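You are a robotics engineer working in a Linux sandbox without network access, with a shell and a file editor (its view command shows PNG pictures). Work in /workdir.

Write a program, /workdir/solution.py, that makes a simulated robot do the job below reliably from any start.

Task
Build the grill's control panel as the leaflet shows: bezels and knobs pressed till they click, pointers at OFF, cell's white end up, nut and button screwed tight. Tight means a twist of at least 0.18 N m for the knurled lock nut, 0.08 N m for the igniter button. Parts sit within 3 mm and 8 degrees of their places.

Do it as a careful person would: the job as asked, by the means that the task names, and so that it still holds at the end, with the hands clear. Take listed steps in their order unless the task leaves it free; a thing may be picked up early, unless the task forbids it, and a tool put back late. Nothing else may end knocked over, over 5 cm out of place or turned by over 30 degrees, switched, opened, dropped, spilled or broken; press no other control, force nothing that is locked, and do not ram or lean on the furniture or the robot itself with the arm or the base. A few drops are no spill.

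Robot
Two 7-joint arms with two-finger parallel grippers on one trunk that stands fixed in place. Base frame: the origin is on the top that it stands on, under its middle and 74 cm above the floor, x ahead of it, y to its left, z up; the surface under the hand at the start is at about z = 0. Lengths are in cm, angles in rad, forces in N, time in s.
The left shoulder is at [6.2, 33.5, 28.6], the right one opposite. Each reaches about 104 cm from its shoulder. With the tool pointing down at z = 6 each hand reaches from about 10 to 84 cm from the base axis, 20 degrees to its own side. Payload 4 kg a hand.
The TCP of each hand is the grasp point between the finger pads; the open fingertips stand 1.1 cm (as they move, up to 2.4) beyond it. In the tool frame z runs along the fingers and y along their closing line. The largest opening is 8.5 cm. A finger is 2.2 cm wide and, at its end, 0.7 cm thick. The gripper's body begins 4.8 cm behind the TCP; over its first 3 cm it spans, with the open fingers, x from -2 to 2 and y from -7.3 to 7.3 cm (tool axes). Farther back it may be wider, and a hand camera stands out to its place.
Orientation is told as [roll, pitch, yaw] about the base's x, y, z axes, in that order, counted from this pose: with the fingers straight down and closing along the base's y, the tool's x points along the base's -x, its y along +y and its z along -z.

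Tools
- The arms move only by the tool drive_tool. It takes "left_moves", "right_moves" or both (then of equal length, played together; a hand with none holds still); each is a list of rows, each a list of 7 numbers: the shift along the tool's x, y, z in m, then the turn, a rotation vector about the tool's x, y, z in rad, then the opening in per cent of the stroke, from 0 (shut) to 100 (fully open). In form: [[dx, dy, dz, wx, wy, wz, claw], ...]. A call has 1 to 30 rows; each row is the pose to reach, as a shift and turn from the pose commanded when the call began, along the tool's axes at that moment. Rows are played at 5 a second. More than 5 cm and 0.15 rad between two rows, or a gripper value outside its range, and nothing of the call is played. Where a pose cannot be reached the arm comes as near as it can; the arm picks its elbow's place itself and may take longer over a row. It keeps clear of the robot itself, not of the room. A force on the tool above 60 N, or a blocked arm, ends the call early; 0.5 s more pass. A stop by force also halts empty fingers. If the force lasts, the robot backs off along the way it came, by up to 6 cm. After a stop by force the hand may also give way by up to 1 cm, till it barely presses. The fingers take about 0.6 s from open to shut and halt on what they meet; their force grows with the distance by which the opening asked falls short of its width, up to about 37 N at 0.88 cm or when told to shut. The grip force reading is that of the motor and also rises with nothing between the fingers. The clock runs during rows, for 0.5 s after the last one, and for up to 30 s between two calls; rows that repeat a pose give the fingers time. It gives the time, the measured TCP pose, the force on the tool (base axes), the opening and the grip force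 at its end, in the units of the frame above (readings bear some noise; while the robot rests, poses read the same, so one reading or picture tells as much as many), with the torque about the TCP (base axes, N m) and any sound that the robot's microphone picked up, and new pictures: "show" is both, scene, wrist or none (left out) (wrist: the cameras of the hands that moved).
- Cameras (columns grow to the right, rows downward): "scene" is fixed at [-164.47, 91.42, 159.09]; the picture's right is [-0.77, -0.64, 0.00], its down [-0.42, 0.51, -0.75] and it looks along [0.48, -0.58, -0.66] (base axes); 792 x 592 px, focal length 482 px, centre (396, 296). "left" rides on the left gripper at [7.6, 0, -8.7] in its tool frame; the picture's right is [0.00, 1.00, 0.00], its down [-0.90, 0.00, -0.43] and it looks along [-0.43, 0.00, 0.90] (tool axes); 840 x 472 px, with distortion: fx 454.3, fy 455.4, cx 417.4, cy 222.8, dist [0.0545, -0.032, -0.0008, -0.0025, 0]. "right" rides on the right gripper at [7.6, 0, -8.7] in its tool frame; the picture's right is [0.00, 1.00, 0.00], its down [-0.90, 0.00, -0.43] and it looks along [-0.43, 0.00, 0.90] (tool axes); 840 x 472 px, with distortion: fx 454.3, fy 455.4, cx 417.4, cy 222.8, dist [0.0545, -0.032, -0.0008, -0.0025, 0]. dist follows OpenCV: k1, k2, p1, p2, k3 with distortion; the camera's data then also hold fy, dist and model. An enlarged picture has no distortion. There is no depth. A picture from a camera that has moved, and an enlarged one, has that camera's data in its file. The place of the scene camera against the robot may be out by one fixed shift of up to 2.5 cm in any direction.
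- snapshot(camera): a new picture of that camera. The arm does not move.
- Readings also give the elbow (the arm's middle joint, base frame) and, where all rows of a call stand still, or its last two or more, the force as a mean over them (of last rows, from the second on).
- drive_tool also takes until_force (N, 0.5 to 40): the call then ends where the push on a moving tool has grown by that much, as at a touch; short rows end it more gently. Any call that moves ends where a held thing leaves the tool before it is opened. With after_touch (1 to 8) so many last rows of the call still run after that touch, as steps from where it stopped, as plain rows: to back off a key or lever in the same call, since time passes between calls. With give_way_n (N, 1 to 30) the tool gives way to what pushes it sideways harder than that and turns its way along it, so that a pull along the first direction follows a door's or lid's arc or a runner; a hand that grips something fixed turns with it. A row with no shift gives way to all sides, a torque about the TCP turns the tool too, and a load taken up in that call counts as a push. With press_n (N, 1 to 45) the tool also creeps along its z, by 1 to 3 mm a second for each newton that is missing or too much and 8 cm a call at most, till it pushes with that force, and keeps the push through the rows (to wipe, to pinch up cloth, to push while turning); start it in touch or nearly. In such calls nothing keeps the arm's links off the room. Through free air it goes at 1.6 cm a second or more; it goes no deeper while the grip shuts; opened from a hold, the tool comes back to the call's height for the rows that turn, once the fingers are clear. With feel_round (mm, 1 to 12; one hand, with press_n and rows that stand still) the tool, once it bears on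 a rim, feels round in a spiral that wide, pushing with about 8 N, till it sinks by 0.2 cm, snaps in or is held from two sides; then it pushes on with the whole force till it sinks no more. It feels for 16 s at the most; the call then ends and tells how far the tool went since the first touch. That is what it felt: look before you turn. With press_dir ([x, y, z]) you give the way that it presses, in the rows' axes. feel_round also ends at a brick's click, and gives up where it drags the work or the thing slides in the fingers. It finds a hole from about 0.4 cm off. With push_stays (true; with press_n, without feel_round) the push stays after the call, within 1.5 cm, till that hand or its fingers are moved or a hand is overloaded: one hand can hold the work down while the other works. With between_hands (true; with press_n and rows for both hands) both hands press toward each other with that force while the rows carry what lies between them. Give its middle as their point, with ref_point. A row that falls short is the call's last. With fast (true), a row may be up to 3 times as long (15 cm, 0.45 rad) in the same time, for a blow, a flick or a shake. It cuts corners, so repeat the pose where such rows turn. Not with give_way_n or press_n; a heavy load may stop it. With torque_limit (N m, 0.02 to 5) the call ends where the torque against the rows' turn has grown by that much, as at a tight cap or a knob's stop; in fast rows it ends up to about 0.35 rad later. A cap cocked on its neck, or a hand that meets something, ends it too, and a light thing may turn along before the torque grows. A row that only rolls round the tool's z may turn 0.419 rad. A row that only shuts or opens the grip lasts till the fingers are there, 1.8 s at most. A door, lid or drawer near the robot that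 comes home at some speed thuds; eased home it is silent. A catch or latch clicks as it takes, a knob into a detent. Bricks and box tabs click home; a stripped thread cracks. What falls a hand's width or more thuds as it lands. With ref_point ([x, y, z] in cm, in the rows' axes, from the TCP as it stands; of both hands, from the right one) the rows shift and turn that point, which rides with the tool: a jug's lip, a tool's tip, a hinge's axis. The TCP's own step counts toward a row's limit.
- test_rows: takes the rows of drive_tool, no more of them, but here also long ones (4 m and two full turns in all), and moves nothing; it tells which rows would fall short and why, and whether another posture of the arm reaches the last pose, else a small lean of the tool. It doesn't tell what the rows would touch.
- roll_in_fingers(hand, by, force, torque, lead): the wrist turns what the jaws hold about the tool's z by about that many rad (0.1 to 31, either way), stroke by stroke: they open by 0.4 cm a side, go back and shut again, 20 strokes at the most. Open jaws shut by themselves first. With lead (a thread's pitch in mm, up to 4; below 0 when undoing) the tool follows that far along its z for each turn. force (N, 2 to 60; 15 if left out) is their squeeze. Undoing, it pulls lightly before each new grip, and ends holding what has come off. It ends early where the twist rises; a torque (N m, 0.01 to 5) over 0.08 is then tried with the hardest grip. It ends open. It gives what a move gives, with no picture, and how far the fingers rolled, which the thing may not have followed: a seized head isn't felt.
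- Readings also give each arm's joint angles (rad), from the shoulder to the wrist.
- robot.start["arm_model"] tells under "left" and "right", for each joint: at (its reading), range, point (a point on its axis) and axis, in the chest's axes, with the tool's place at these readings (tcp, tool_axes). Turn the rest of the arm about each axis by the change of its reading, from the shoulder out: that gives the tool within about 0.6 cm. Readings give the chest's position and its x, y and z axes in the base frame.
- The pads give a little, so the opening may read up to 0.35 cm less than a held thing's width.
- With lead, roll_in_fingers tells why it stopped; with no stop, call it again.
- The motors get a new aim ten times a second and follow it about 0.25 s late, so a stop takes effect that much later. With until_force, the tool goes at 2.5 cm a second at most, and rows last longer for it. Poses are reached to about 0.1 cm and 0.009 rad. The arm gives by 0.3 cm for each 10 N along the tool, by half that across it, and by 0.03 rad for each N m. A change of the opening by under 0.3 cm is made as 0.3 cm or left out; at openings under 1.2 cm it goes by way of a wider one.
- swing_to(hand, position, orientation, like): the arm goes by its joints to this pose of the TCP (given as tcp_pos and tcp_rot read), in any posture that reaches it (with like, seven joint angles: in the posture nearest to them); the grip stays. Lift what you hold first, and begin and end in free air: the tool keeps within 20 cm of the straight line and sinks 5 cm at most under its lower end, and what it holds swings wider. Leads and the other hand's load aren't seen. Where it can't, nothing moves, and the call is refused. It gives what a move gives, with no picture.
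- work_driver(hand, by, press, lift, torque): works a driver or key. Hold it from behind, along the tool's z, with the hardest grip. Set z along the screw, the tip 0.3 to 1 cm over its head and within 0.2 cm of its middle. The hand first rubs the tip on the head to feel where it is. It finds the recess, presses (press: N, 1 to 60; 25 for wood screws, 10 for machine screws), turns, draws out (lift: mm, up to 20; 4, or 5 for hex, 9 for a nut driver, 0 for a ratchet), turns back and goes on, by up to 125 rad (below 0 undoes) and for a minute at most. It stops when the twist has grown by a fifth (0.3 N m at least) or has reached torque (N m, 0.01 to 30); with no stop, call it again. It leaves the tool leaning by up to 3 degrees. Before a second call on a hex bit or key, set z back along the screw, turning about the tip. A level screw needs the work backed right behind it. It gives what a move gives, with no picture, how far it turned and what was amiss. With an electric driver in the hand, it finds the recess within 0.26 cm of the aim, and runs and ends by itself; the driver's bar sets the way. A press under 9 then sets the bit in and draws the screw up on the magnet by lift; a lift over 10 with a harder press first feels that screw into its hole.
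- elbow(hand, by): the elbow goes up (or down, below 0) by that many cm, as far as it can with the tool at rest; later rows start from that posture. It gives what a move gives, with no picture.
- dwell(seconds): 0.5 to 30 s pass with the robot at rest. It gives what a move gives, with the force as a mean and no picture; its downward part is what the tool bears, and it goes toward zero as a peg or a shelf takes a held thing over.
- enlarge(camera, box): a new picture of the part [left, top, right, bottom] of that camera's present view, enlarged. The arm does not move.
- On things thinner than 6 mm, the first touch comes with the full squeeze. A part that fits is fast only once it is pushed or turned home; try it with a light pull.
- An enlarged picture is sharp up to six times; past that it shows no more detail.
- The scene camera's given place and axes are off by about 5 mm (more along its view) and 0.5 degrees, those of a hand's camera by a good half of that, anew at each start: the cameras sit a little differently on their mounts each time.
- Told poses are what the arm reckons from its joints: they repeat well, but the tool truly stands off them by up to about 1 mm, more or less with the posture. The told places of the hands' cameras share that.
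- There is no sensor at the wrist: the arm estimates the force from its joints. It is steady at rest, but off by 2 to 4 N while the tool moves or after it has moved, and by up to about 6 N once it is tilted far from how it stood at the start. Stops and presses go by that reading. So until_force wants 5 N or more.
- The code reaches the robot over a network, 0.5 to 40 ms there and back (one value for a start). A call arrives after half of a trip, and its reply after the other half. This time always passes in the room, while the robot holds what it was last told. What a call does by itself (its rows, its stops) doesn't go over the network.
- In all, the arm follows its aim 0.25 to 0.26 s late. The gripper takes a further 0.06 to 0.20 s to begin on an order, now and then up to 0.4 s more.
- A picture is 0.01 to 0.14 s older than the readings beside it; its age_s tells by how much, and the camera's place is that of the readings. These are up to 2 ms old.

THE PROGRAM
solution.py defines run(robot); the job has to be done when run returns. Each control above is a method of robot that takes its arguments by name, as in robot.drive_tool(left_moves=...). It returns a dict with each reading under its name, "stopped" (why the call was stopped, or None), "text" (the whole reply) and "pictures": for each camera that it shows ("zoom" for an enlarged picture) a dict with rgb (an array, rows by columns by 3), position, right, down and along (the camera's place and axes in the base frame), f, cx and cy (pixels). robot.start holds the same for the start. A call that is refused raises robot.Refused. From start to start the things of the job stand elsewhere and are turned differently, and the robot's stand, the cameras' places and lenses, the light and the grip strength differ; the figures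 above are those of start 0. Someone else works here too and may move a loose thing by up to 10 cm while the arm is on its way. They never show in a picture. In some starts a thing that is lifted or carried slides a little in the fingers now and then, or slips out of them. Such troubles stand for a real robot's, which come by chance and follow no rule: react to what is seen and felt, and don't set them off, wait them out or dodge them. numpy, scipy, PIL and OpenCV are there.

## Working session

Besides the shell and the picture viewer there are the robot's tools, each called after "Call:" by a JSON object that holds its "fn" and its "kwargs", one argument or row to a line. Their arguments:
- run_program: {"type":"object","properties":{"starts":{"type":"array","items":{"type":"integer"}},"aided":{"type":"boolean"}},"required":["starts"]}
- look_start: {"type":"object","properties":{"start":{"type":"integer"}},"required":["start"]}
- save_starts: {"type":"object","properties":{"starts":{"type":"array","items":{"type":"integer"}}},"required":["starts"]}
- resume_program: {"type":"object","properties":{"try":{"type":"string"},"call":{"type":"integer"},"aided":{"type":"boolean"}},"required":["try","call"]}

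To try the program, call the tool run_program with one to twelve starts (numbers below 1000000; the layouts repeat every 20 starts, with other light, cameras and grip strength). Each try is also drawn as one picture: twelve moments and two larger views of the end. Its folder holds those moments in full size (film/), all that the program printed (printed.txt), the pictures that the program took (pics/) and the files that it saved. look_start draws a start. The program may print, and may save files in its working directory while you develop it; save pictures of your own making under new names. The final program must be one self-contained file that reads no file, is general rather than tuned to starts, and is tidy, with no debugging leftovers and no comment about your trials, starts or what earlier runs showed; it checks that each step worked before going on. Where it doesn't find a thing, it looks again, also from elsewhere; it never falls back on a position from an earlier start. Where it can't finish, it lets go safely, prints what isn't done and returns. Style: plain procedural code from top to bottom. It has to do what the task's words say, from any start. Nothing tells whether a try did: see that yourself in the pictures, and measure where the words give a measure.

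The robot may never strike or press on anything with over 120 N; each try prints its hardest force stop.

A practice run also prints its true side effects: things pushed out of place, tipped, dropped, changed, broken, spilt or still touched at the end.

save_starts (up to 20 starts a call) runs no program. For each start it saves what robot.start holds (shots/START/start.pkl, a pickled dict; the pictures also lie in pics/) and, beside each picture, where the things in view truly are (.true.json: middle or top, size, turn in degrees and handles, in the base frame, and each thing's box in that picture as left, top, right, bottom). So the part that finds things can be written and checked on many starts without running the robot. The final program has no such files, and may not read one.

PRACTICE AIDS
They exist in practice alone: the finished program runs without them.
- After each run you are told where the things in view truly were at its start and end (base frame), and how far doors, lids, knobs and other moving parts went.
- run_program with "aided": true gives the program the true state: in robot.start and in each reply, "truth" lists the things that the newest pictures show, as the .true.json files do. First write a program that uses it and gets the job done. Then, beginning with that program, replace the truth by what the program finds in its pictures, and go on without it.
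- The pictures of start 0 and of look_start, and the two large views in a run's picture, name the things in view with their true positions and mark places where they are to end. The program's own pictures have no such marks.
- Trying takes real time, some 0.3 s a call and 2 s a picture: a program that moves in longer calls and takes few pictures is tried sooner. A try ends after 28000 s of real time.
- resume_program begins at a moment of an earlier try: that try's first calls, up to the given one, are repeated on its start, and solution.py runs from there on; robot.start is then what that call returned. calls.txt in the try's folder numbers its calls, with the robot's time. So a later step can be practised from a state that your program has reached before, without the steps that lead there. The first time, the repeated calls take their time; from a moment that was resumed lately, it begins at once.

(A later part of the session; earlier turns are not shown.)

```bash
cd /workdir; cat src/g_work.py
```

```text
# ---------------------------------------------------------------- planning a grasp

YAWS = np.arange(24) * TAU / 24
PITCHES = (0, 0.3, -0.3, 0.5, -0.5, 0.75, -0.75)
HOVER = 9.0


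def backed(pose, by):
    return np.array([*(pose[:3] - by * tool_axes(pose)[:, 2]), *pose[3:]])


def grasp_pose(place, grip, yaw, pitch):
    width, height, x, y = grip
    tip = spread(np.array([[x, y, height + 1.1 * abs(math.sin(pitch))]]), place)[0]
    tip[:2] -= math.sin(pitch) * heading(yaw)
    return backed(np.array([*tip, yaw, pitch]), fingertip(width))


def as_load(thing, width, where):
    """A thing in the hand, from its frame in the tool's.

    The pitch holds it upright but for the tilt that is left; then at is its foot, and turn its yaw against the tool's."""
    lengthwise = abs(where[1, 2]) > 0.7
    upright = 0.0 if lengthwise else math.atan2(where[0, 2], -where[2, 2])
    pitch = upright if -0.8 < upright < 1.2 else float(np.clip(upright, -0.65, 1.15))
    axes, tilt = tool_axes([0, 0, 0, 0, pitch]), TAU / 4 if lengthwise else abs(upright - pitch)
    x, y, _ = axes @ where[:3, 0]
    at = where[:3, 3] - axes[2] * BULK[thing['kind']][0][3] * math.sin(tilt)
    return dict(thing=thing, width=width, frame=where, at=at, pitch=pitch, tilt=tilt, turn=math.atan2(y, x))


def load_of(thing, grip, yaw, pitch):
    pose = grasp_pose(thing['place'], grip, yaw, pitch)
    return as_load(thing, grip[0], np.linalg.inv(tool_frame(pose)) @ frame_of(thing))


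def holding_pose(load, point, yaw):
    """The pose at which the load stands upright on this point."""
    pose = np.array([*point[:3], yaw, load['pitch']], float)
    pose[:3] -= tool_axes(pose) @ load['at']
    return pose


def seat_poses(hand, load, seat):
    """The poses that hold the load in its seat, each with its cost, best first."""
    kind = load['thing']['kind']
    place, posts, above = seat_place(hand, kind, seat), obstacles(load['thing']), PARTS[kind]['entry'] + 4
    yaws = place[3] + (np.array(PARTS[kind]['keyed']) - load['turn'] if 'keyed' in PARTS[kind] else YAWS)
    poses = [holding_pose(load, place, yaw) for yaw in yaws]
    costs = [awkwardness(hand, [pose, raised(pose, above)], load['width'] + 0.9, posts) for pose in poses]
    return [(costs[k], poses[k]) for k in np.argsort(costs) if costs[k] < math.inf]


def ways_round(kind):
    """The tool's yaws against a part at which it can be taken for building in."""
    return np.array(PARTS[kind].get('faces', YAWS))


def seat_costs(kind, seat):
    """For each hand, what the seat costs with the part held each way round."""
    turns = ways_round(kind)
    loads = [load_of(dict(kind=kind, place=np.zeros(4)), PARTS[kind]['grip'], turn, 0) for turn in turns]
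    return {hand: np.resize([min([cost for cost, _ in seat_poses(hand, load, seat)] + [60.0])
                             for load in (loads if 'keyed' in PARTS[kind] else loads[:1])], len(turns)) for hand in SIDE}


def opening_for(thing, width):
    """How far the fingers stand open as they go down; less at a fallen part, which often lies close to others."""
    return width + (0.9 if 'lie' in thing else 1.6)


def grasp_cost(hand, pose, opening, posts):
    return awkwardness(hand, [pose, backed(pose, HOVER)], opening, posts)


def spare_poses(hand, load):
    """Poses that set the load on free bench from where it is easily built in, each with its cost, best first."""
    thing, at_seat = load['thing'], world['seat costs']
    spots, posts, grip = world['bare'][world['bare'][:, 0] > 8][::3], obstacles(thing), PARTS[thing['kind']]['grip']
    avoided = np.vstack([posts] + [(*spot, 7, 3) for _, spot in world['false']])
    aside = cdist(spots, avoided[:, :2]) - avoided[:, 3]
    costs = 8 * ramp((aside - 0.4 * np.minimum(avoided[:, 2], 22)).min(1), 7, 1) + np.where(aside.min(1) < 4, math.inf, 0)
    costs += 0.05 * np.linalg.norm(spots - thing['place'][:2], axis=1) + 6 * ramp(np.abs(spots[:, 1]), 62, 80)
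    stretch = {arm: 0.4 * np.maximum(np.abs(np.linalg.norm(spots - shoulder(arm)[:2], axis=1) - 43) - 12, 0) for arm in SIDE}
    order = costs + stretch[hand] + np.min([stretch[arm] + at_seat[arm].min() for arm in SIDE], 0)
    options = []
    for _ in range(14):
        k = order.argmin()
        order[np.linalg.norm(spots - spots[k], axis=1) < 4] = math.inf
        again = {arm: np.array([grasp_cost(arm, grasp_pose([*spots[k], 0, 0], grip, yaw, 0), grip[0] + 1.6, posts) for yaw in YAWS])
                 for arm in SIDE}
        for yaw in YAWS:
            pose = holding_pose(load, [*spots[k], 0], yaw)
            index = np.round((yaw + load['turn'] + ways_round(thing['kind'])) / YAWS[1]).astype(int) % len(YAWS)
            later = min((again[arm][index] + at_seat[arm]).min() for arm in SIDE) - min(at_seat[arm].min() for arm in SIDE)
            options.append((costs[k] + grasp_cost(hand, pose, load['width'] + 1.6, posts) + min(later, 30), pose))
    return sorted((option for option in options if option[0] < math.inf), key=lambda option: option[0])


def grips_on(thing):
    """The ways to close on a thing: a grip, the tool's yaw and pitch, and a cost that is 0 where it can be built in so."""
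    part, turn = PARTS[thing['kind']], thing['place'][3]
    if 'lie' not in thing:
        grips = [(part['grip'], turn + ways_round(thing['kind']), 0)] + ([(part['handle'], YAWS, 2)] if 'handle' in part else [])
        return [(grip, yaw, pitch, extra + 3 * abs(pitch)) for grip, yaws, extra in grips for pitch in PITCHES for yaw in yaws]
    # A fallen part comes first; the hand takes it from one end, by two upright faces if it can, and swings it up.
    lie, tipped = thing['lie'], abs(thing['lie'][2, 2]) < 0.96
    grips = [(part.get('handle', part['grip']), np.array([0, math.pi]) if tipped else YAWS, -50)]
    floor = max(out_of(lie, filling(SHAPES[thing['kind']]))[:, 2].min() + 0.1, 0.2 - thing['place'][2])
    for (width, x, z), across in zip(part.get('spans', ()), lie[:3, :3].T):
        x, y, z = out_of(lie, np.array([[x, 0, z]]))[0]
        if tipped and abs(across[2]) < 0.24:
            grips.append(((width, max(z - 1, floor), x, y), math.atan2(across[1], across[0]) + np.array(QUARTERS), -52 + 8 * abs(y)))
    loads = [(grip, turn + yaw, pitch, extra, load_of(thing, grip, turn + yaw, pitch))
             for grip, yaws, extra in grips for yaw in yaws for pitch in (*PITCHES, 0.15, -0.15, -0.6, 0.95, 1.1)]
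    return [(grip, yaw, pitch, extra + abs(pitch) + 2 * abs(load['pitch']) + 8 * load['tilt'] + 7 * ramp(load['tilt'], 0.3, 0.5))
            for grip, yaw, pitch, extra, load in loads if load['tilt'] < 1.6]


def grasp_options(kind):
    """Ways to take a part of this kind, best first. In a relay it is only moved to where it is easier to take."""
    at_seat, options = world['seat costs'], []
    for thing, hand in itertools.product(loose(kind), SIDE):
        posts = obstacles(thing)
        for (grip, yaw, pitch, extra), seat_cost in zip(grips_on(thing), itertools.cycle(at_seat[hand])):
            pose = grasp_pose(thing['place'], grip, yaw, pitch)
            cost = grasp_cost(hand, pose, opening_for(thing, grip[0]), posts) + 0.3 * (hand != world['working']) + 3 * thing['failures']
            cost += sum(2 + 3 * (hand == other and math.cos(yaw - tried[3]) > 0) for other, tried in world['tried']
                        if math.dist(pose[:3], tried[:3]) < 0.9 and abs(math.sin(yaw - tried[3])) < 0.5)
            option = dict(thing=thing, hand=hand, grip=grip, yaw=yaw, pitch=pitch)
            if not extra:
                options.append(dict(option, cost=cost + seat_cost, relay=False))
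            if kind != 'panel':
                cost += min(at_seat[arm].min() for arm in SIDE) + 5 + 6 * thing['relays'] + extra
                options.append(dict(option, cost=cost, relay=True))
    return sorted((option for option in options if option['cost'] < math.inf), key=lambda option: option['cost'])


def choose(robot, kind, seat):
    """The best way to take a part that the arm can follow from the grasp to the seat."""
    world['seat costs'] = seat_costs(kind, seat)
    for option in grasp_options(kind)[:150]:
        thing, hand, grip, yaw, pitch = (option[name] for name in ('thing', 'hand', 'grip', 'yaw', 'pitch'))
        pose, load = wound(hand, grasp_pose(thing['place'], grip, yaw, pitch)), load_of(thing, grip, yaw, pitch)
        hover = backed(pose, HOVER)
        use(robot, hand, hover)
        way = route(hand, here(hand), hover, grip[0] + 1.6) + [pose, hover]
        if in_reach(robot, hand, way, grip[0] + 1.6):
            ends = spare_poses(hand, load) if option['relay'] else seat_poses(hand, load, seat)
            ends.sort(key=lambda end: end[0] + 0.3 * abs(twist(hand, end[1]) - twist(hand, pose)))
            for _, end in ends[:6]:
                end = wound(hand, end)
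                if in_reach(robot, hand, way + route(hand, hover, raised(end, PARTS[kind]['entry'] + 4), grip[0], load) + [end], grip[0]):
                    log('choose', kind, seat, hand, 'at', thing['place'], 'yaw', yaw, 'pitch', pitch, 'w', grip[0], 'cost', option['cost'], 'relay' if option['relay'] else '', 'end', end)  # dev
                    return dict(option, end=end)
    return None


# ---------------------------------------------------------------- taking and putting down

def holds(hand, load):
    return abs(reading(hand, 'opening') - load['width']) < min(0.4, 0.5 * load['width'])


def carry(robot, hand, load, goal):
    """True if the hand gets to the goal with its load."""
    return holds(hand, load) and travel(robot, hand, goal, 0, load) and holds(hand, load)


def stand_still(robot, hand, opening, rows=2, **options):
    """Works the fingers, or presses, where the hand is."""
    world['opening'][hand] = opening
    return note(robot.drive_tool(**{hand + '_moves': [[0, 0, 0, 0, 0, 0, claw(opening)]] * rows}, **options))


def let_go(robot, hand, width):
    stand_still(robot, hand, width + 0.9)
    move(robot, hand, [backed(here(hand), HOVER)], width + 0.9)


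def forget(thing):
    world['things'] = [other for other in world['things'] if other is not thing]


def seek(robot, hand, thing, near):
    """Looks for a part that has gone from near this place: first from above it, then from all round."""
    forget(thing)
    move(robot, hand, [raised(here(hand), 3), raised(here(hand), max(3, 26 - here(hand)[2]))], reading(hand, 'opening'))
    stand_still(robot, hand, FULL_OPENING)
    view = look(robot, hand)
    save('dropped_' + thing['kind'], view, kind=thing['kind'], things=[dict(t) for t in world['things']]); log('  truth', [(t['centre'], t['yaw'], t['tilt']) for t in world['now'].get('truth', []) if t['name'] == NAMES[thing['kind']]])  # dev
    list_things(candidates([view], [thing['kind']], (*near[:2], 0), 18), SURE)
    look_again(robot, thing['kind'], near)


def sight(robot, hand, thing):
    """Measures a loose thing in a fresh picture. False if it is not there as it was thought to be."""
    view, kind, before = look(robot, hand), thing['kind'], thing['place']
    if 'lie' in thing:
        share, where = fit_shape([view], kind, frame_of(thing), frame(before[:3], np.eye(3)),
                                 trials(0.4, 0.4, 0.1, 0, 0, 0.1), (0.3, 0.3, 0.1, 0.03, 0.03, 0.1))
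        save('sight_fallen', view, kind=kind, thing=dict(thing), where=where); log('  sight fallen', share, (where - frame_of(thing))[:3, 3], [(t['centre'], t['yaw'], t['tilt']) for t in world['now'].get('truth', []) if t['name'] == NAMES[kind] and math.dist(t['centre'][:2], before[:2]) < 6])  # dev
        thing.update(as_fallen(kind, where))
        place = thing['place'] if share > 0.27 else None
    else:
        place = measure(view, kind, before, kind in world['lost'] or thing['relays'] or thing['failures'])
        save('sight_' + kind, view, kind=kind, guess=before, place=place)  # dev
        log('  sight', kind, place, np.array(view.get('last', (0, 0))[:2]), place is not None and versus_truth(kind, place, True))  # dev
    if place is None:
        world['false'].append((kind, before[:2]))
        seek(robot, hand, thing, before)
        return False
    thing['place'] = place
    turn_counts = 'keyed' in PARTS[kind] or 'lie' in thing
    return np.linalg.norm(place[:2] - before[:2]) < 1.5 and abs(wrap(place[3] - before[3])) * turn_counts < 0.3


def view_across(hand, place):
    """A pose from which the camera takes in the whole panel."""
    poses = [raised(grasp_pose(place, (0, 0, ROW_X, 0), place[3] + side, 0), 21) for side in (0, math.pi)]
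    return min(poses, key=lambda pose: awkwardness(hand, [pose], FULL_OPENING, obstacles()))


def take(robot, plan):
    """Grips the thing after a last look at it, and lifts it. Gives the load, or None."""
    thing, hand, grip, yaw, pitch = (plan[name] for name in ('thing', 'hand', 'grip', 'yaw', 'pitch'))
    opening, planned, large = opening_for(thing, grip[0]), thing['place'], thing['kind'] == 'panel'
    pose = grasp_pose(planned, grip, yaw, pitch)
    world['tried'].append((hand, pose))
    if not travel(robot, hand, view_across(hand, planned) if large else backed(pose, HOVER), FULL_OPENING if large else opening):
        return None
    if not sight(robot, hand, thing):
        return None
    yaw += wrap(thing['place'][3] - planned[3]) * ('faces' in PARTS[thing['kind']] or 'lie' in thing)
    pose = wound(hand, grasp_pose(thing['place'], grip, yaw, pitch))
    if large and not travel(robot, hand, backed(pose, HOVER), opening):
        return None
    pose[3] = here(hand)[3] + wrap(pose[3] - here(hand)[3])
    move(robot, hand, [backed(pose, HOVER - 1)], opening)
    if move(robot, hand, [pose], opening, step=0.8, until_force=8) and settle(robot, hand, pose, opening):
        stand_still(robot, hand, 0)
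        gripped = tool_frame(pose) @ frame(into(tool_frame(pose), here(hand)[:3]) * [1, 0, 1], np.eye(3))
        load = as_load(thing, grip[0], np.linalg.inv(gripped) @ frame_of(thing))
        log('  grip', reading(hand, 'opening'), reading(hand, 'grip_force'), here(hand) - pose, reading(hand, 'wrist_force'))  # dev
        if holds(hand, load):
            world['tried'].pop()
            move(robot, hand, [raised(pose, 1 + 2 * abs(pitch)), raised(backed(pose, HOVER + 4 * large), 2 * abs(pitch))], 0, step=2.5)
            return dict(load, taken=pose)
    log('  NO GRIP', here(hand) - pose, versus_truth(thing['kind'], thing['place']))  # dev
    thing['failures'] += 1
    let_go(robot, hand, opening - 0.9)
    if 'lie' in thing and thing['failures'] > 1:
        world['false'].append((thing['kind'], thing['place'][:2]))
        seek(robot, hand, thing, thing['place'])
    return None


def as_held(view, load):
    """The load as the picture shows it to sit in the fingers; as it was gripped, if the picture leaves doubt."""
    kind, tool = load['thing']['kind'], tool_frame(view['tool'])
    where, pads = tool @ load['frame'], tool @ frame([0, 0, fingertip(load['width']) - 1], np.eye(3))
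    edges, slides = visible_edges(view, kind, where), trials(0.7, 0, 0.7, 0, 0.3, 0) + [0, 0, 0.4, 0, 0, 0]
    share, found = fit_edges([view], [edges], where, pads, trials(0.2, 0, 0, 0, 0, 0), (0.3, 0.1, 0.05, 0.02, 0.005, 0.01))
    _, slid = fit_edges([view], [edges], where, pads, slides, (2, 0.1, 2, 0.02, 1, 0.01))
    rival, slid = fit_edges([view], [visible_edges(view, kind, slid)], slid, pads, np.zeros((1, 6)), (1, 0.1, 1, 0.02, 0.5, 0.01))
    view['last'] = (share, rival, into(tool, slid[:3, 3]) - load['at'], as_load(load['thing'], 0, np.linalg.inv(tool) @ slid)['pitch'] - load['pitch'])  # dev
    if rival > share + 0.1:
        share, found = rival, slid
    turn = pointer_turn(view, found) if kind == 'knob' else 0.0
    held = as_load(load['thing'], load['width'], np.linalg.inv(tool) @ found @ place_frame([0, 0, 0, turn or 0.0]))
    t = [true_place(t, kind) for t in world['now'].get('truth', []) if t['name'] == NAMES[kind]]  # dev
    if t: t = min(t, key=lambda q: np.linalg.norm(q[0][:3] - view['tool'][:3])); t = ('truly', into(tool, t[0][:3]) - load['at'], wrap(t[0][3] - view['tool'][3] - load['turn']), 'tilt', t[1])  # dev
    log('  held', held['at'] - load['at'], held['pitch'] - load['pitch'], wrap(held['turn'] - load['turn']), np.array(view['last'][:2]), *t)  # dev
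    save('held_' + kind, view, kind=kind, load={k: v for k, v in load.items() if k != 'thing'}, jig=world['jig'])  # dev
    return held if share > 0.33 else load


def put_down(robot, hand, load, end):
    """Stands the load on the bench at the planned pose. False if it does not get there."""
    thing, point = load['thing'], end[:3] + tool_axes(end) @ load['at']
    if not carry(robot, hand, load, raised(end, HOVER + 4 * (thing['kind'] == 'panel'))):
        return False
    held = as_held(look(robot, hand), load)
    pose = holding_pose(held, point, here(hand)[3])
    move(robot, hand, [[*pose[:2], here(hand)[2], *pose[3:]]], 0)
    move(robot, hand, [raised(pose, 1)], 0, step=1.5, until_force=10)
    if holds(hand, load):
        move(robot, hand, [raised(pose, -0.5)], 0, step=0.2, until_force=6)
    log('  put down', here(hand) - pose)  # dev
    if not holds(hand, load) or here(hand)[2] > pose[2] + 1.0:
        world['false'].append((None, point[:2]))
        return False
    thing['place'] = np.array([*point[:2], 0, pose[3] + held['turn']])
    thing.pop('lie', None)
    let_go(robot, hand, load['width'])
    return True


def set_aside(robot, hand, load, end):
    """Empties the hand: at the planned pose if there is one, or else on free bench. Looks for a load that has slipped out."""
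    thing = load['thing']
    for _ in range(4):
        if not holds(hand, load):
            log('  DROPPED', thing['kind'], here(hand))  # dev
            seek(robot, hand, thing, here(hand))
            return
        if end is None:
            spare = [pose for _, pose in spare_poses(hand, load) if thing['kind'] != 'panel']
            end = next((pose for pose in spare[:12] if in_reach(robot, hand, route(hand, here(hand), pose, 0, load), 0)), load['taken'])
        if put_down(robot, hand, load, end):
            return
        end = None
    move(robot, hand, [raised(here(hand), 1 - here(hand)[2])], 0, step=0.5, until_force=6)
    let_go(robot, hand, load['width'])
    raise Unfinished('a ' + thing['kind'] + ' could not be set down')


# ---------------------------------------------------------------- building in

TIGHT = {'nut': 0.26, 'button': 0.14}
CLICKED = ('bezel', 'knob')


def lower_in(robot, hand, load, place, yaw):
    """Lowers the load into its seat, feeling for it if it stands on the rim. Gives it as it is held once down, or None."""
    def stands_proud():
        return here(hand)[2] - holding_pose(load, place, yaw)[2] > part['rest']

    part, pose = PARTS[load['thing']['kind']], holding_pose(load, place, yaw)
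    above = raised(pose, part['entry'] + 0.5)
    move(robot, hand, [[*pose[:2], here(hand)[2], *pose[3:]]], 0)
    if not (move(robot, hand, [above], 0, step=1.0, until_force=10) and settle(robot, hand, above, 0) and holds(hand, load)):
        log('  NOT ABOVE', here(hand) - above)  # dev
        return None
    move(robot, hand, [raised(pose, -0.3)], 0, step=0.25, until_force=6)
    log('  lowered', here(hand) - pose, reading(hand, 'wrist_force'))  # dev
    for options in ({}, {'feel_round': 4}):
        if stands_proud() and holds(hand, load):
            stand_still(robot, hand, 0, rows=8, press_n=10, **options)
            log('  pressed', options, here(hand) - pose, reading(hand, 'wrist_force'), (world['now']['stopped'] or '')[28:90])  # dev
        if stands_proud() and holds(hand, load):
            load = as_held(look(robot, hand), load)
    return load if holds(hand, load) and not stands_proud() and abs(load['pitch']) < 0.06 else None


def screw_tight(robot, hand, load, place):
    """Screws on the nut or the button from a grip on the neck's axis. True if it ran down its thread and is tight."""
    kind, foot = load['thing']['kind'], here(hand)[:3] + tool_axes(here(hand)) @ load['at']
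    stand_still(robot, hand, load['width'] + 0.9)
    settle(robot, hand, grasp_pose([*place[:2], foot[2], 0], PARTS[kind]['grip'], here(hand)[3], 0), load['width'] + 0.9)
    for _ in range(2):
        stand_still(robot, hand, 0)
        stand_still(robot, hand, 0, rows=6, press_n=6)
        rolled, stopped = 0.0, None
        while not stopped and rolled < 60:
            reply = note(robot.roll_in_fingers(hand=hand, by=20, lead=2, torque=TIGHT[kind]))
            rolled, stopped = rolled + max(reply['fingers rolled'], 1), reply['stopped']
            log('  rolled', reply['fingers rolled'], reply['stopped'], here(hand))  # dev
        if rolled > 10:
            return 'twist' in (stopped or '')
        note(robot.roll_in_fingers(hand=hand, by=-rolled - 1, lead=-2))
    return False


def click_home(robot, hand, load, clicks):
    """Presses a bezel or knob till one more click than these is heard: first in the grip, then on its top."""
    kind, pose = load['thing']['kind'], here(hand)
    for force in (14, 22):
        if world['clicks'] == clicks:
            stand_still(robot, hand, 0, rows=6, press_n=force)
            log('  press', force, here(hand) - pose)  # dev
    if world['clicks'] == clicks:
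        top, opening = (3.2, 0) if kind == 'knob' else (1.3, 4.4)
        top = pose[2] + (tool_axes(pose) @ load['at'])[2] + top + fingertip(opening)
        stand_still(robot, hand, load['width'] + 0.9)
        move(robot, hand, [[*pose[:2], top + 2.5, pose[3], 0]], load['width'] + 0.9, step=5)
        settle(robot, hand, np.array([*pose[:2], top + 1.5, pose[3], 0]), world['opening'][hand])
        stand_still(robot, hand, opening)
        move(robot, hand, [[*pose[:2], top - 0.8, pose[3], 0]], opening, step=0.25, until_force=6)
        log('  on top', here(hand)[2] - top)  # dev
        for force in (30, 38, 45):
            if world['clicks'] == clicks:
                stand_still(robot, hand, opening, rows=8, press_n=force)
                log('  press top', force, here(hand)[2] - top)  # dev
        for _ in range(2):
            move(robot, hand, [[*pose[:2], top + 3, pose[3], 0]], opening, step=5)
    return world['clicks'] > clicks


def seen_seated(robot, hand, thing, place):
    """Whether a picture, from here or from the side, shows the part in its seat."""
    start = here(hand)
    for aside in (0, 4, -3):
        if aside:
            pose = raised(start, 5) + [*aside * heading(start[3]), 0, 0, 0]
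            if not in_reach(robot, hand, [pose], FULL_OPENING) or gaps(hand_balls(FULL_OPENING), pose, obstacles()).min() < 1:
                continue
            move(robot, hand, [pose], FULL_OPENING)
        view = look(robot, hand)
        share, found = fit_place(view, thing['kind'], place, 0.3, thing)
        miss = np.abs(found - place)
        save('built_' + thing['kind'], view, kind=thing['kind'], place=place, things=[dict(t) for t in world['things']]); log('  seated', thing['kind'], share, found - place, versus_truth(thing['kind'], place, True))  # dev
        if share > PARTS[thing['kind']]['share'] and miss[:2].max() < 0.35 and abs(wrap(miss[3])) < 0.12:
            return True
    return False


def build_in(robot, hand, load, seat, end):
    """Carries the load to its seat and makes it fast there. False if it is still in the hand, or lost."""
    thing, kind, clicks = load['thing'], load['thing']['kind'], world['clicks']
    part, place = PARTS[kind], seat_place(hand, kind, seat)
    if not carry(robot, hand, load, raised(end, part['entry'] + 4)):
        return False
    held, yaw = as_held(look(robot, hand), load), here(hand)[3]
    if abs(held['pitch']) > 0.035 or np.abs(held['at'] - load['at']).max() > 0.55:
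        log('  SLID')  # dev
        return False
    if 'keyed' in part:
        turn = min(part['keyed'], key=lambda turn: abs(wrap(place[3] + turn - held['turn'] - yaw)))
        place, yaw = place + [0, 0, 0, turn], yaw + wrap(place[3] + turn - held['turn'] - yaw)
    fastened = kind in TIGHT or kind in CLICKED
    held = lower_in(robot, hand, held, place, yaw)
    if not held and (holds(hand, load) or fastened):
        move(robot, hand, [raised(here(hand), 3), raised(here(hand), HOVER)], 0, step=1.5)
        return False
    fast = not fastened or (screw_tight(robot, hand, held, place) if kind in TIGHT else click_home(robot, hand, held, clicks))
    let_go(robot, hand, max(load['width'], reading(hand, 'opening') - 0.9))
    if not fast:
        raise Unfinished('a ' + kind + ' is in its seat but not fast')
    thing['place'], thing['built'] = place, seen_seated(robot, hand, thing, place)
    if fastened and not thing['built']:
        print('A', kind, 'is fast, but the pictures do not confirm how it sits.')
        thing['built'] = True
    return thing['built']


def fill(robot, kind, seat):
    """Builds one part of this kind into this seat."""
    searches = 0
    for _ in range(12):
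        if not loose(kind):
            if searches == 2:
                break
            searches += 1
            look_again(robot, kind)
        plan = choose(robot, kind, seat)
        if plan is None:
            log('  NO PLAN', [t['place'].round(1).tolist() for t in loose(kind)])  # dev
            world['false'] = [(kind, thing['place'][:2]) for thing in loose(kind)]
            for thing in loose(kind):
                forget(thing)
            continue
        thing, hand, load = plan['thing'], plan['hand'], take(robot, plan)
        if load and plan['relay']:
            thing['relays'] += 1
            set_aside(robot, hand, load, plan['end'])
        elif load and build_in(robot, hand, load, seat, plan['end']):
            return
        elif load:
            thing['failures'] += 1
            world['false'].append((None, load['taken'][:2]))
            set_aside(robot, hand, load, load['taken'] if thing['failures'] == 1 else None)
    raise Unfinished('no ' + kind + ' could be found and built in')


def run(robot):
    world.update(now={}, clicks=0, wood={}, jig={}, working=None, things=[], posts=np.zeros((0, 4)), false=[], tried=[], lost={},
                 mount={hand: np.zeros(6) for hand in SIDE}, opening={hand: FULL_OPENING for hand in SIDE})
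    note(robot.start)
    world['shoulders'] = {hand: np.array(robot.start['arm_model'][hand]['point'][0]) * [1, 1, 0] + robot.start['chest position']
                          for hand in SIDE}
    steps = [(kind, seat) for kind, part in PARTS.items() for seat in part['seats']]
    try:
        survey(robot)
        while steps:
            fill(robot, *steps[0])
            steps.pop(0)
    except (Unfinished, robot.Refused) as why:
        print('Stopped:', why)
        print('Not done:', ', '.join(kind for kind, _ in steps))
    except Exception: import traceback; log(traceback.format_exc()); print('CRASH')  # dev
    if world['working']:
        park(robot, world['working'])
    log('END', len(steps), 'left')  # dev
```

```bash
cd /workdir; cat src/a_head.py src/b_motion.py src/c_parts.py
```

```text
"""Builds the grill's control panel on its jig, in the leaflet's order.

Lengths are in cm, angles in rad. A tool pose is (x, y, z, yaw, pitch); the pitch is about the closing line.
"""
import itertools
import math

import cv2
import numpy as np
from scipy import ndimage
from scipy.optimize import least_squares
from scipy.spatial.distance import cdist
from scipy.spatial.transform import Rotation
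import pickle, os, json, time  # dev
LOG = open('log.txt', 'w')  # dev
def log(*a): print(f"[{world['now']['clock']:.0f}]" if 'now' in world else '', *[np.round(v, 3).tolist() if isinstance(v, (np.ndarray, float, np.floating)) else v for v in a], file=LOG, flush=True)  # dev

TAU = 2 * math.pi
SIDE = {'left': 1, 'right': -1}
OTHER = {'left': 'right', 'right': 'left'}
FULL_OPENING = 8.5
WRIST = 31.0
UPPER_ARM, FOREARM = 42.1, 31.4
HIGH = 40.0

world = {}


class Unfinished(Exception):
    """The job cannot go on; the message says why."""

NAMES = {'valve': 'gas valve', 'module': 'igniter module', 'cell': 'igniter cell', 'nut': 'knurled lock nut', 'button': 'igniter button', 'bezel': 'knob bezel', 'knob': 'control knob', 'panel': 'control panel'}  # dev
HEIGHT = {'valve': 6.4, 'module': 7.4, 'cell': 5, 'nut': 1, 'button': 2.5, 'bezel': 1.3, 'knob': 3.2, 'panel': 3.3}  # dev
TRUTH, SAVED = {}, []  # dev
def true_place(t, kind):  # dev
    a = math.radians(t['yaw']) + math.pi / 2; back = {'valve': 1.2, 'panel': 2.9}.get(kind, 0)  # dev
    return np.array([t['centre'][0] - back * math.cos(a), t['centre'][1] - back * math.sin(a), t['centre'][2] - HEIGHT[kind] / 2, a]), t['tilt']  # dev
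def versus_truth(kind, place, fresh=False):  # dev
    all_ = [true_place(t, kind) for t in (world['now'].get('truth', []) if fresh else TRUTH.values()) if t['name'] == NAMES[kind]]  # dev
    if not all_: return ''  # dev
    p, tilt = min(all_, key=lambda q: np.linalg.norm(q[0][:2] - place[:2])); e = place - p; e[3] = wrap(e[3] * 2) / 2 if kind == 'module' else wrap(e[3]) * ('keyed' in PARTS[kind])  # dev
    return f'ERR {np.round(e, 2).tolist()} tilt {tilt}'  # dev
def save(tag, view, **more):  # dev
    SAVED.append(tag); pickle.dump(dict({k: v for k, v in view.items() if k not in ('colours', 'soft')}, rgb=cv2.imencode('.png', view['rgb'])[1], tag=tag, truth=world['now'].get('truth'), mount=world['mount'], wood=world['wood'], **more), open(f'v{len(SAVED):03d}_{tag}.pkl', 'wb'))  # dev


# ---------------------------------------------------------------- the arms

def wrap(angle):
    return (angle + math.pi) % TAU - math.pi


def turned(yaw=0.0, pitch=0.0, roll=0.0):
    return Rotation.from_euler('xyz', [roll, pitch, yaw]).as_matrix()


def tool_axes(pose):
    return turned(*pose[3:]) * [-1.0, 1.0, -1.0]


def frame(origin, axes):
    """Origins and axes as 4 by 4 matrices."""
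    matrix = np.zeros((*np.shape(axes)[:-2], 4, 4))
    matrix[..., :3, :3], matrix[..., :3, 3], matrix[..., 3, 3] = axes, origin, 1
    return matrix


def place_frame(place):
    return frame(place[:3], turned(place[3]))


def tool_frame(pose):
    return frame(pose[:3], tool_axes(pose))


def out_of(matrix, points):
    return points @ np.swapaxes(matrix[..., :3, :3], -1, -2) + matrix[..., None, :3, 3]


def into(matrix, points):
    return (points - matrix[:3, 3]) @ matrix[:3, :3]


def heading(yaw):
    return np.array([math.cos(yaw), math.sin(yaw)])


def fingertip(opening):
    """How far the fingertips stand beyond the TCP."""
    return math.sqrt(5.71 ** 2 - (opening / 2 - 0.49) ** 2) - 3.2


def claw(opening):
    return float(min(100, 100 * opening / FULL_OPENING))


def shoulder(hand):
    return np.array(world['shoulders'][hand])


def wrist(hand, pose):
    """The wrist's place, counted from the shoulder."""
    lean = WRIST * math.sin(pose[4]) * heading(pose[3])
    return np.array([pose[0] + lean[0], pose[1] + lean[1], pose[2] + WRIST * math.cos(pose[4])]) - shoulder(hand)


def azimuth(hand, pose):
    x, y, _ = wrist(hand, pose)
    return math.atan2(y, x)


def twist(hand, pose):
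    """The tool's yaw against the arm; the last joint ends near 0 and near a full turn."""
    return (pose[3] - azimuth(hand, pose)) % TAU


def wound(hand, pose):
    """The same pose, its yaw counted so that the last joint stays within its range."""
    return np.array([*pose[:3], azimuth(hand, pose) + twist(hand, pose), pose[4]], float)


def note(reply):
    world['now'].update(reply)
    sounds = [line for line in reply['text'].splitlines() if line.startswith('heard')]
    world['clicks'] += any('snap' in sound or 'click' in sound for sound in sounds)
    if sounds: log(*sounds)  # dev
    return reply


def reading(hand, name):
    return world['now'][hand + '_' + name]


def measured(hand):
    """The tool's (x, y, z, yaw, pitch, roll), its yaw counted as the wrist is wound."""
    roll, pitch, yaw = reading(hand, 'tcp_rot')
    pose = np.array([*reading(hand, 'tcp_pos'), yaw, pitch, roll], float)
    joints = reading(hand, 'joint angles')
    about = azimuth(hand, pose) + math.pi - SIDE[hand] * (joints[6] + joints[4] * math.cos(joints[5]))
    pose[3] = about + wrap(yaw - about)
    return pose


def here(hand):
    return measured(hand)[:5]


def raised(pose, by):
    return np.array(pose, float) + [0, 0, by, 0, 0]


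def rows_to(hand, poses, opening):
    now = measured(hand)
    axes, rows, turn = tool_axes(now), [], np.zeros(3)
    for pose in np.array(poses, float):
        short = Rotation.from_matrix(axes.T @ tool_axes(pose)).as_rotvec()
        turns = [short * (1 + k * TAU / (np.linalg.norm(short) + 1e-9)) for k in (-1, 0, 1)]
        turn = turns[np.argmin(np.linalg.norm(turns - turn, axis=1))]
        rows.append([*(axes.T @ (pose[:3] - now[:3]) / 100).tolist(), *turn.tolist(), claw(opening)])
    return {hand + '_moves': rows}


def in_steps(start, poses, step):
    steps = []
    for end in np.array(poses, float):
        change = end - start
        count = math.ceil(max(np.linalg.norm(change[:3]) / step, np.linalg.norm(change[3:]) / 0.12, 1e-6))
        steps += [start + change * k / count for k in range(1, count + 1)]
        start = end
    return steps


def move(robot, hand, poses, opening, step=3.5, **options):
    """Goes through the poses in straight lines; False if something stopped the hand."""
    world['opening'][hand] = opening
    steps = in_steps(here(hand), poses, step)
    while steps:
        count = min(24, len(steps))
        reply = note(robot.drive_tool(**rows_to(hand, steps[:count], opening), **options))
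        if reply['stopped']:
            if options.get('until_force') != 6 or 'as was asked' not in reply['stopped']: log('  STOP', hand, reply['stopped'][:90], here(hand), steps[count - 1])  # dev
            return False
        steps = in_steps(here(hand), steps[count:], 1.3 * step) if steps[count:] else []
    return True


def settle(robot, hand, pose, opening):
    """Takes out what is left between the measured pose and the wanted one."""
    for _ in range(3):
        miss = measured(hand) - [*pose, 0.0]
        if np.abs(miss[:3]).max() < 0.035 and np.abs(wrap(miss[3:])).max() < 0.003:
            break
        move(robot, hand, [pose], opening)
    return np.linalg.norm(here(hand)[:3] - pose[:3]) < 0.3 and np.abs(wrap(here(hand)[3:] - pose[3:])).max() < 0.025


def natural_joints(hand, pose):
    """The posture with the elbow straight above the line from shoulder to wrist."""
    reach = wrist(hand, pose)
    length = np.linalg.norm(reach)
    bend = math.acos(np.clip((length ** 2 - UPPER_ARM ** 2 - FOREARM ** 2) / (2 * UPPER_ARM * FOREARM), -1, 1))
    lean = math.acos(reach[2] / length) - math.atan2(FOREARM * math.sin(bend), UPPER_ARM + FOREARM * math.cos(bend))
    return [-SIDE[hand] * azimuth(hand, pose), lean, 0.0, bend, 0.0, math.pi - lean - bend,
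            SIDE[hand] * (math.pi - twist(hand, pose))]


def swing(robot, hand, pose):
    try:
        note(robot.swing_to(hand=hand, position=[float(v) for v in pose[:3]],
                            orientation=[0.0, float(pose[4]), float(wrap(pose[3]))],
                            like=[float(v) for v in natural_joints(hand, pose)]))
    except robot.Refused as why:
        log('swing refused', hand, np.array(pose), why)  # dev
        return False
    return np.linalg.norm(here(hand)[:3] - pose[:3]) < 1.0


def arc(hand, start, end, z):
    """Poses at height z from one pose to another: nearly straight, but round the shoulder."""
    a, b = wrist(hand, start)[:2], wrist(hand, end)[:2]
    least = min(26.0, np.linalg.norm(a), np.linalg.norm(b))
    count = math.ceil(max(np.linalg.norm(b - a) / 9, abs(end[3] - start[3]) / 0.9, 1))
    poses = []
    for t in np.linspace(0, 1, count + 1):
        yaw, pitch = start[3:] + t * (end[3:] - start[3:])
        turn = azimuth(hand, start) + t * (azimuth(hand, end) - azimuth(hand, start))
        place = shoulder(hand)[:2] + max(least, np.linalg.norm(a + t * (b - a))) * heading(turn)
        poses.append(np.array([*(place - WRIST * math.sin(pitch) * heading(yaw)), z, yaw, pitch]))
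    return poses


# ---------------------------------------------------------------- the things
# Each thing is described in its own frame: z up from its foot, x toward the far side once it is built in.
# The jig and the panel have their origin on the igniter's axis.
# A point of an outline is (x, y, z) and the edge's direction there.

def ring(radius, z, count=12, x=0.0, y=0.0):
    a = np.arange(count) * TAU / count
    return np.column_stack([x + radius * np.cos(a), y + radius * np.sin(a), z + 0 * a, -np.sin(a), np.cos(a), 0 * a])


def stroke(start, end, count=8):
    start, along = np.array(start, float), np.subtract(end, start)
    return np.hstack([start + np.linspace(0, 1, count)[:, None] * along, np.tile(along / np.linalg.norm(along), (count, 1))])


def oblong(half_x, half_y, z, count=8):
    a, b = 0.8 * half_x, 0.8 * half_y
    return np.vstack([stroke((s * half_x, -b, z), (s * half_x, b, z), count) for s in (-1, 1)]
                     + [stroke((-a, s * half_y, z), (a, s * half_y, z), count) for s in (-1, 1)])


def joined(*outlines):
    return np.vstack(outlines)


def solid(colour, bottom, top, size, top_size=None, at=(0, 0, 0), axes=np.eye(3)):
    """A round piece where the size is a radius, a block where it is two half widths; without a colour, a hollow."""
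    return colour, bottom, top, np.atleast_1d(size), np.atleast_1d(top_size or size), np.array(at), axes


def material(shape, points):
    """For each point the number of the piece that it lies in, or 0."""
    found = np.zeros(points.shape[:-1], int)
    for number, (colour, bottom, top, size, top_size, at, axes) in enumerate(shape, 1):
        local = (points - at) @ axes
        up = (local[..., 2:] - bottom) / (top - bottom)
        across = np.abs(local[..., :2]) if len(size) == 2 else np.linalg.norm(local[..., :2], axis=-1, keepdims=True)
        found[((up > 0) & (up < 1) & (across < size + up * (top_size - size))).all(-1)] = number if colour else 0
    return found


def edges_of(shape, eye):
    """The edges of a shape, hidden ones included, with the sides of its round pieces as they show from the eye."""
    edges = []
    for _, bottom, top, size, top_size, at, axes in shape:
        if len(size) == 2:
            corners = np.array([(-1, -1), (-1, 1), (1, 1), (1, -1)])
            lines = [((*size * a, z), (*size * b, z)) for a, b in zip(corners, np.roll(corners, 1, 0)) for z in (bottom, top)]
            rings = []
        else:
            x, y, z = (eye - at) @ axes
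            graze = math.acos(np.clip((size + (top_size - size) * (z - bottom) / (top - bottom))[0] / math.hypot(x, y), -1, 1))
            corners, lines = [heading(math.atan2(y, x) + side * graze) for side in (-1, 1)], []
            rings = [ring(radius, z, int(8 + 16 * radius)) for radius, z in ((size[0], bottom), (top_size[0], top))]
        lines += [((*size * corner, bottom), (*top_size * corner, top)) for corner in corners]
        piece = joined(*rings, *[stroke(a, b, int(2 + min(math.dist(a, b) / 0.3, 70)))[1:-1] for a, b in lines])
        edges.append(np.hstack([piece[:, :3] @ axes.T + at, piece[:, 3:] @ axes.T]))
    return np.vstack(edges)


def filling(shape):
    """Points that fill the shape of a small part."""
    points = np.moveaxis(np.mgrid[-3:4:0.35, -2.8:3:0.35, 0.15:7.5:0.35], 0, -1).reshape(-1, 3)
    return points[material(shape, points) > 0]


def slab(half_x, half_y, top):
    """Posts that fill a flat block about the row of seats."""
    row = [(ROW_X, y * (half_y - half_x), top, half_x) for y in np.linspace(-1, 1, 31)]
    return row + [(ROW_X + a * (half_x - radius), b * (half_y - radius), top, radius)
                  for radius in (3.5, 2.0, 0.7) for a in (-1, 1) for b in (-1, 1)]


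ROW_X = 2.9
ROW_Y = (18.5, 8.5, -8.5, -18.5)
ROW = [(ROW_X, y) for y in ROW_Y]

# A thing is known by its marks: a colour, where it shows, and the share of those points that is enough.
# The first list does not depend on how the thing is turned, the second does.
MARKS = {
    'hole': ([('dark', ring(0.2, 3.2, 6), 1), ('undark', ring(0.75, 3.2), 1), ('grey', ring(0.75, 3.2), 0.8)], []),
    'jig': ([('orange', joined(ring(1.7, 2.6), ring(2.3, 2.6)), 0.5), ('plain', ring(0.6, 1.8), 0.6),
             ('grey', ring(3.0, 3.2, 24), 0.2)],
            [('orange', oblong(1.65, 2.27, 2.6, 4), 0.9), ('grey', stroke((ROW_X, -7, 3.2), (ROW_X, 7, 3.2)), 1),
             ('plain', stroke((ROW_X + 2, -7, 2), (ROW_X + 2, 7, 2)), 0.7),
             ('dark', joined(*[ring(0.15, 3.2, 4, ROW_X, y) for y in ROW_Y[1:3]]), 1)]),
    'panel': ([('grey', ring(1.6, 1.5), 1), ('plain', ring(0.5, 1.4), 1), ('grey', ring(2.3, 1.5), 1)],
              [('plain', joined(*[ring(1.1, 1.4, 8, ROW_X, y) for y in ROW_Y[1:3]]), 1),
               ('grey', joined(*[ring(2.1, 1.5, 8, ROW_X, y) for y in ROW_Y[1:3]]), 1),
               ('grey', stroke((ROW_X, -5, 1.5), (ROW_X, 5, 1.5)), 1)]),
    'valve': ([('brass', ring(1.05, 3.2), 0.7), ('pale', ring(0.6, 4.0), 0.7),
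               ('brass', stroke((0, 0, 5.2), (0, 0, 6.3), 3), 0.9)],
              [('brass', stroke((1.7, 0, 2.4), (3.3, 0, 2.4), 5), 1),
               ('wood', joined(*[stroke((2.2, y, 2.4), (3.4, y, 2.4), 3) for y in (-1.1, 1.1)]), 0.8)]),
    'module': ([('black', ring(0.4, 7.4, 6), 1), ('grey', ring(1.25, 4.8), 1), ('plain', ring(3.6, 2.4), 0.6)],
               [('grey', oblong(1.15, 1.75, 4.8, 4), 1), ('plain', oblong(1.8, 2.4, 4.8, 4), 0.9)]),
    'nut': ([('grey', ring(1.38, 0.9), 1), ('plain', ring(0.45, 0.5, 6), 1), ('plain', ring(2.2, 0.5), 1)], []),
    'cell': ([('white', ring(0.4, 5.0, 6), 1), ('green', stroke((0, 0, 0.3), (0, 0, 2), 4), 0.6),
              ('plain', ring(1.3, 5.0), 0.7)], []),
    'button': ([('red', ring(0.6, 2.5, 6), 1), ('dark', ring(1.3, 1.7), 0.8), ('plain', ring(2.2, 1.0), 0.8)], []),
    'bezel': ([('grey', ring(1.5, 0.6), 1), ('plain', ring(0.5, 0.3, 6), 1), ('plain', ring(3.4, 0.6), 1),
               ('grey', ring(2.15, 0.7), 1)], []),
    'knob': ([('pale', joined(ring(0.3, 3.2, 6), ring(1.5, 3.2)), 0.65), ('orange', ring(1.3, 3.2, 32), 0.035),
              ('plain', ring(3.0, 2.0), 0.8)],
             [('orange', stroke((0.8, 0, 3.2), (1.6, 0, 3.2), 4), 0.9)]),
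}

# However a part has fallen, it shows a patch of this colour and radius, and its shape fits with this score.
FALLEN = {'valve': ('brass', 0.8, 0.32), 'module': ('grey', 1.1, 0.46), 'nut': ('grey', 1.38, 0.45),
          'cell': ('green', 0.35, 0.45), 'button': ('grey', 1.1, 0.45), 'bezel': ('grey', 2.0, 0.31),
          'knob': ('grey', 1.3, 0.39)}

# The shapes by whose edges things are measured.
SHAPES = {
    'jig': [solid('grey', 1.2, 3.2, (1.0, 20.6), at=(ROW_X, 0, 0)), solid('orange', 1.2, 2.6, (1.85, 2.5)),
            solid(None, 1.2, 2.6, (1.45, 2.05))] + [solid(None, 1.9, 3.2, 0.45, at=(x, y, 0)) for x, y in ROW],
    'panel': [solid('grey', 1.2, 1.5, (5.5, 24.4), at=(ROW_X, 0, 0)), solid('grey', 1.2, 3.3, (0.15, 24.4), at=(8.25, 0, 0)),
              solid(None, 1.2, 1.5, 1.17)] + [solid(None, 1.2, 1.5, 1.65, at=(x, y, 0)) for x, y in ROW],
    'valve': [solid('brass', 0, 1.2, (0.15, 1.08), at=(x, 0, 0)) for x in (-1.17, 1.17)]
             + [solid('brass', 1.2, 3.36, (1.32, 1.08)), solid('pale', 3.36, 4.11, 0.76), solid('brass', 4.11, 6.4, 0.39)]
             + [solid('brass', *piece, at=(0, 0, 2.27), axes=turned(0, TAU / 4))
                for piece in ((1.32, 2.65, 0.44), (2.65, 3.25, 0.49), (3.25, 3.75, 0.49, 0.19))],
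    'module': [solid('grey', 0, 4.73, (1.39, 2.0)), solid('grey', 4.73, 7.36, 1.05), solid(None, 2.8, 7.36, 0.81)],
    'nut': [solid('grey', 0, 0.97, 1.67), solid(None, 0, 0.97, 1.11)],
    'cell': [solid('green', 0, 3.64, 0.69), solid('white', 3.64, 4.83, 0.69), solid('white', 4.83, 5.0, 0.23)],
    'button': [solid('grey', 0, 1.7, 1.4), solid('grey', 1.7, 1.95, 1.4, 1.23), solid('red', 1.95, 2.33, 0.93),
               solid(None, 0, 1.5, 1.12)],
    'bezel': [solid('grey', 0, 0.33, 1.6), solid('grey', 0.33, 1.28, 2.86, 2.57), solid(None, 0.7, 1.28, 2.15, 2.5),
              solid(None, 0, 0.7, 1.09)],
    'knob': [solid('grey', 0, 0.87, 2.24, 2.2), solid('dark', 0.87, 2.41, 2.2), solid('grey', 2.41, 3.14, 2.08, 1.84)],
}

# The room that a thing takes, as upright posts (x, y, top, radius).
BULK = {
    'jig': slab(6.1, 25.5, 1.2) + [(ROW_X, y, 3.2, 1.0) for y in np.arange(-21.0, 21.1)] + [(x, 13.5, 2.9, 0.7) for x in (4.5, 6.0)]
           + [(x, y, 6.0, 1.25) for x in np.arange(-0.4, 6.3, 1.1) for y in (-22.9, 22.9)]
           + [(ROW_X, y, 7.3, 0.3) for y in (-22.9, 22.9)] + [(0, y, 2.6, 2.0) for y in (-0.7, 0.7)],
    'panel': slab(5.5, 24.4, 1.5) + [(8.25, y, 3.3, 0.2) for y in np.arange(-24.0, 24.1, 0.6)],
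    'valve': [(0, 0, 3.4, 1.6), (0, 0, 6.4, 0.5), (2.8, 0, 2.9, 1.0)],
    'module': [(0, -0.7, 4.8, 1.7), (0, 0.7, 4.8, 1.7), (0, 0, 7.4, 1.05)],
    'nut': [(0, 0, 1.0, 1.7)],
    'cell': [(0, 0, 5.0, 0.7)],
    'button': [(0, 0, 2.5, 1.45)],
    'bezel': [(0, 0, 1.3, 2.9)],
    'knob': [(0, 0, 3.2, 2.25)],
}

# The parts in the leaflet's order.
#   seats: where they go, in the jig's frame       share: how many of its edges show at least where it stands upright
#   entry: the height over the seat at which it can first touch       rest: how high it may stay after a light push
#   grip: width, height of the fingertips, x, y       faces: the tool's yaws against the part, if it has flat faces
#   handle: a round place to take it by when it is only moved aside
#   keyed: the turns at which it fits, if it is not the same all round
#   spans: its width along its x, y and z, each with the x and z at which it is gripped so when it lies
QUARTERS = (TAU / 4, 3 * TAU / 4)
FLAT = ('nut', 'bezel')
PARTS = {
    'valve': dict(seats=ROW, z=2.0, share=0.41, entry=1.4, rest=0.25, grip=(2.2, 1.55, 0, 0), faces=(0, math.pi),
                  handle=(0.75, 4.6, 0, 0), keyed=(0,), spans=((5.07, 1.2, 2.3), (2.2, 0, 2.3), (6.4, 0.6, 3.2))),
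    'module': dict(seats=[(0, 0)], z=1.2, share=0.56, entry=2.1, rest=0.3, grip=(2.8, 2.6, 0, 0), faces=QUARTERS,
                   handle=(2.05, 5.4, 0, 0), keyed=(0, math.pi), spans=((2.8, 0, 3.3), (4.0, 0, 3.3), (7.4, 0, 3.7))),
    'panel': dict(seats=[(0, 0)], z=4.8, share=0.42, entry=3.9, rest=0.3, grip=(0.3, 1.75, 8.25, 0), faces=QUARTERS, keyed=(0,)),
    'nut': dict(seats=[(0, 0)], z=6.3, share=0.5, entry=2.3, rest=1.1, grip=(3.35, 0.22, 0, 0)),
    'cell': dict(seats=[(0, 0)], z=4.0, share=0.53, entry=4.6, rest=1.4, grip=(1.4, 3.8, 0, 0), handle=(1.4, 3.0, 0, 0)),
    'button': dict(seats=[(0, 0)], z=7.65, share=0.45, entry=1.4, rest=0.85, grip=(2.85, 0.4, 0, 0)),
    'bezel': dict(seats=ROW, z=5.92, share=0.3, entry=2.5, rest=0.3, grip=(5.7, 0.5, 0, 0)),
    'knob': dict(seats=ROW, z=6.8, share=0.38, entry=1.6, rest=0.45, grip=(4.5, 1.2, 0, 0), keyed=(0,)),
}
```

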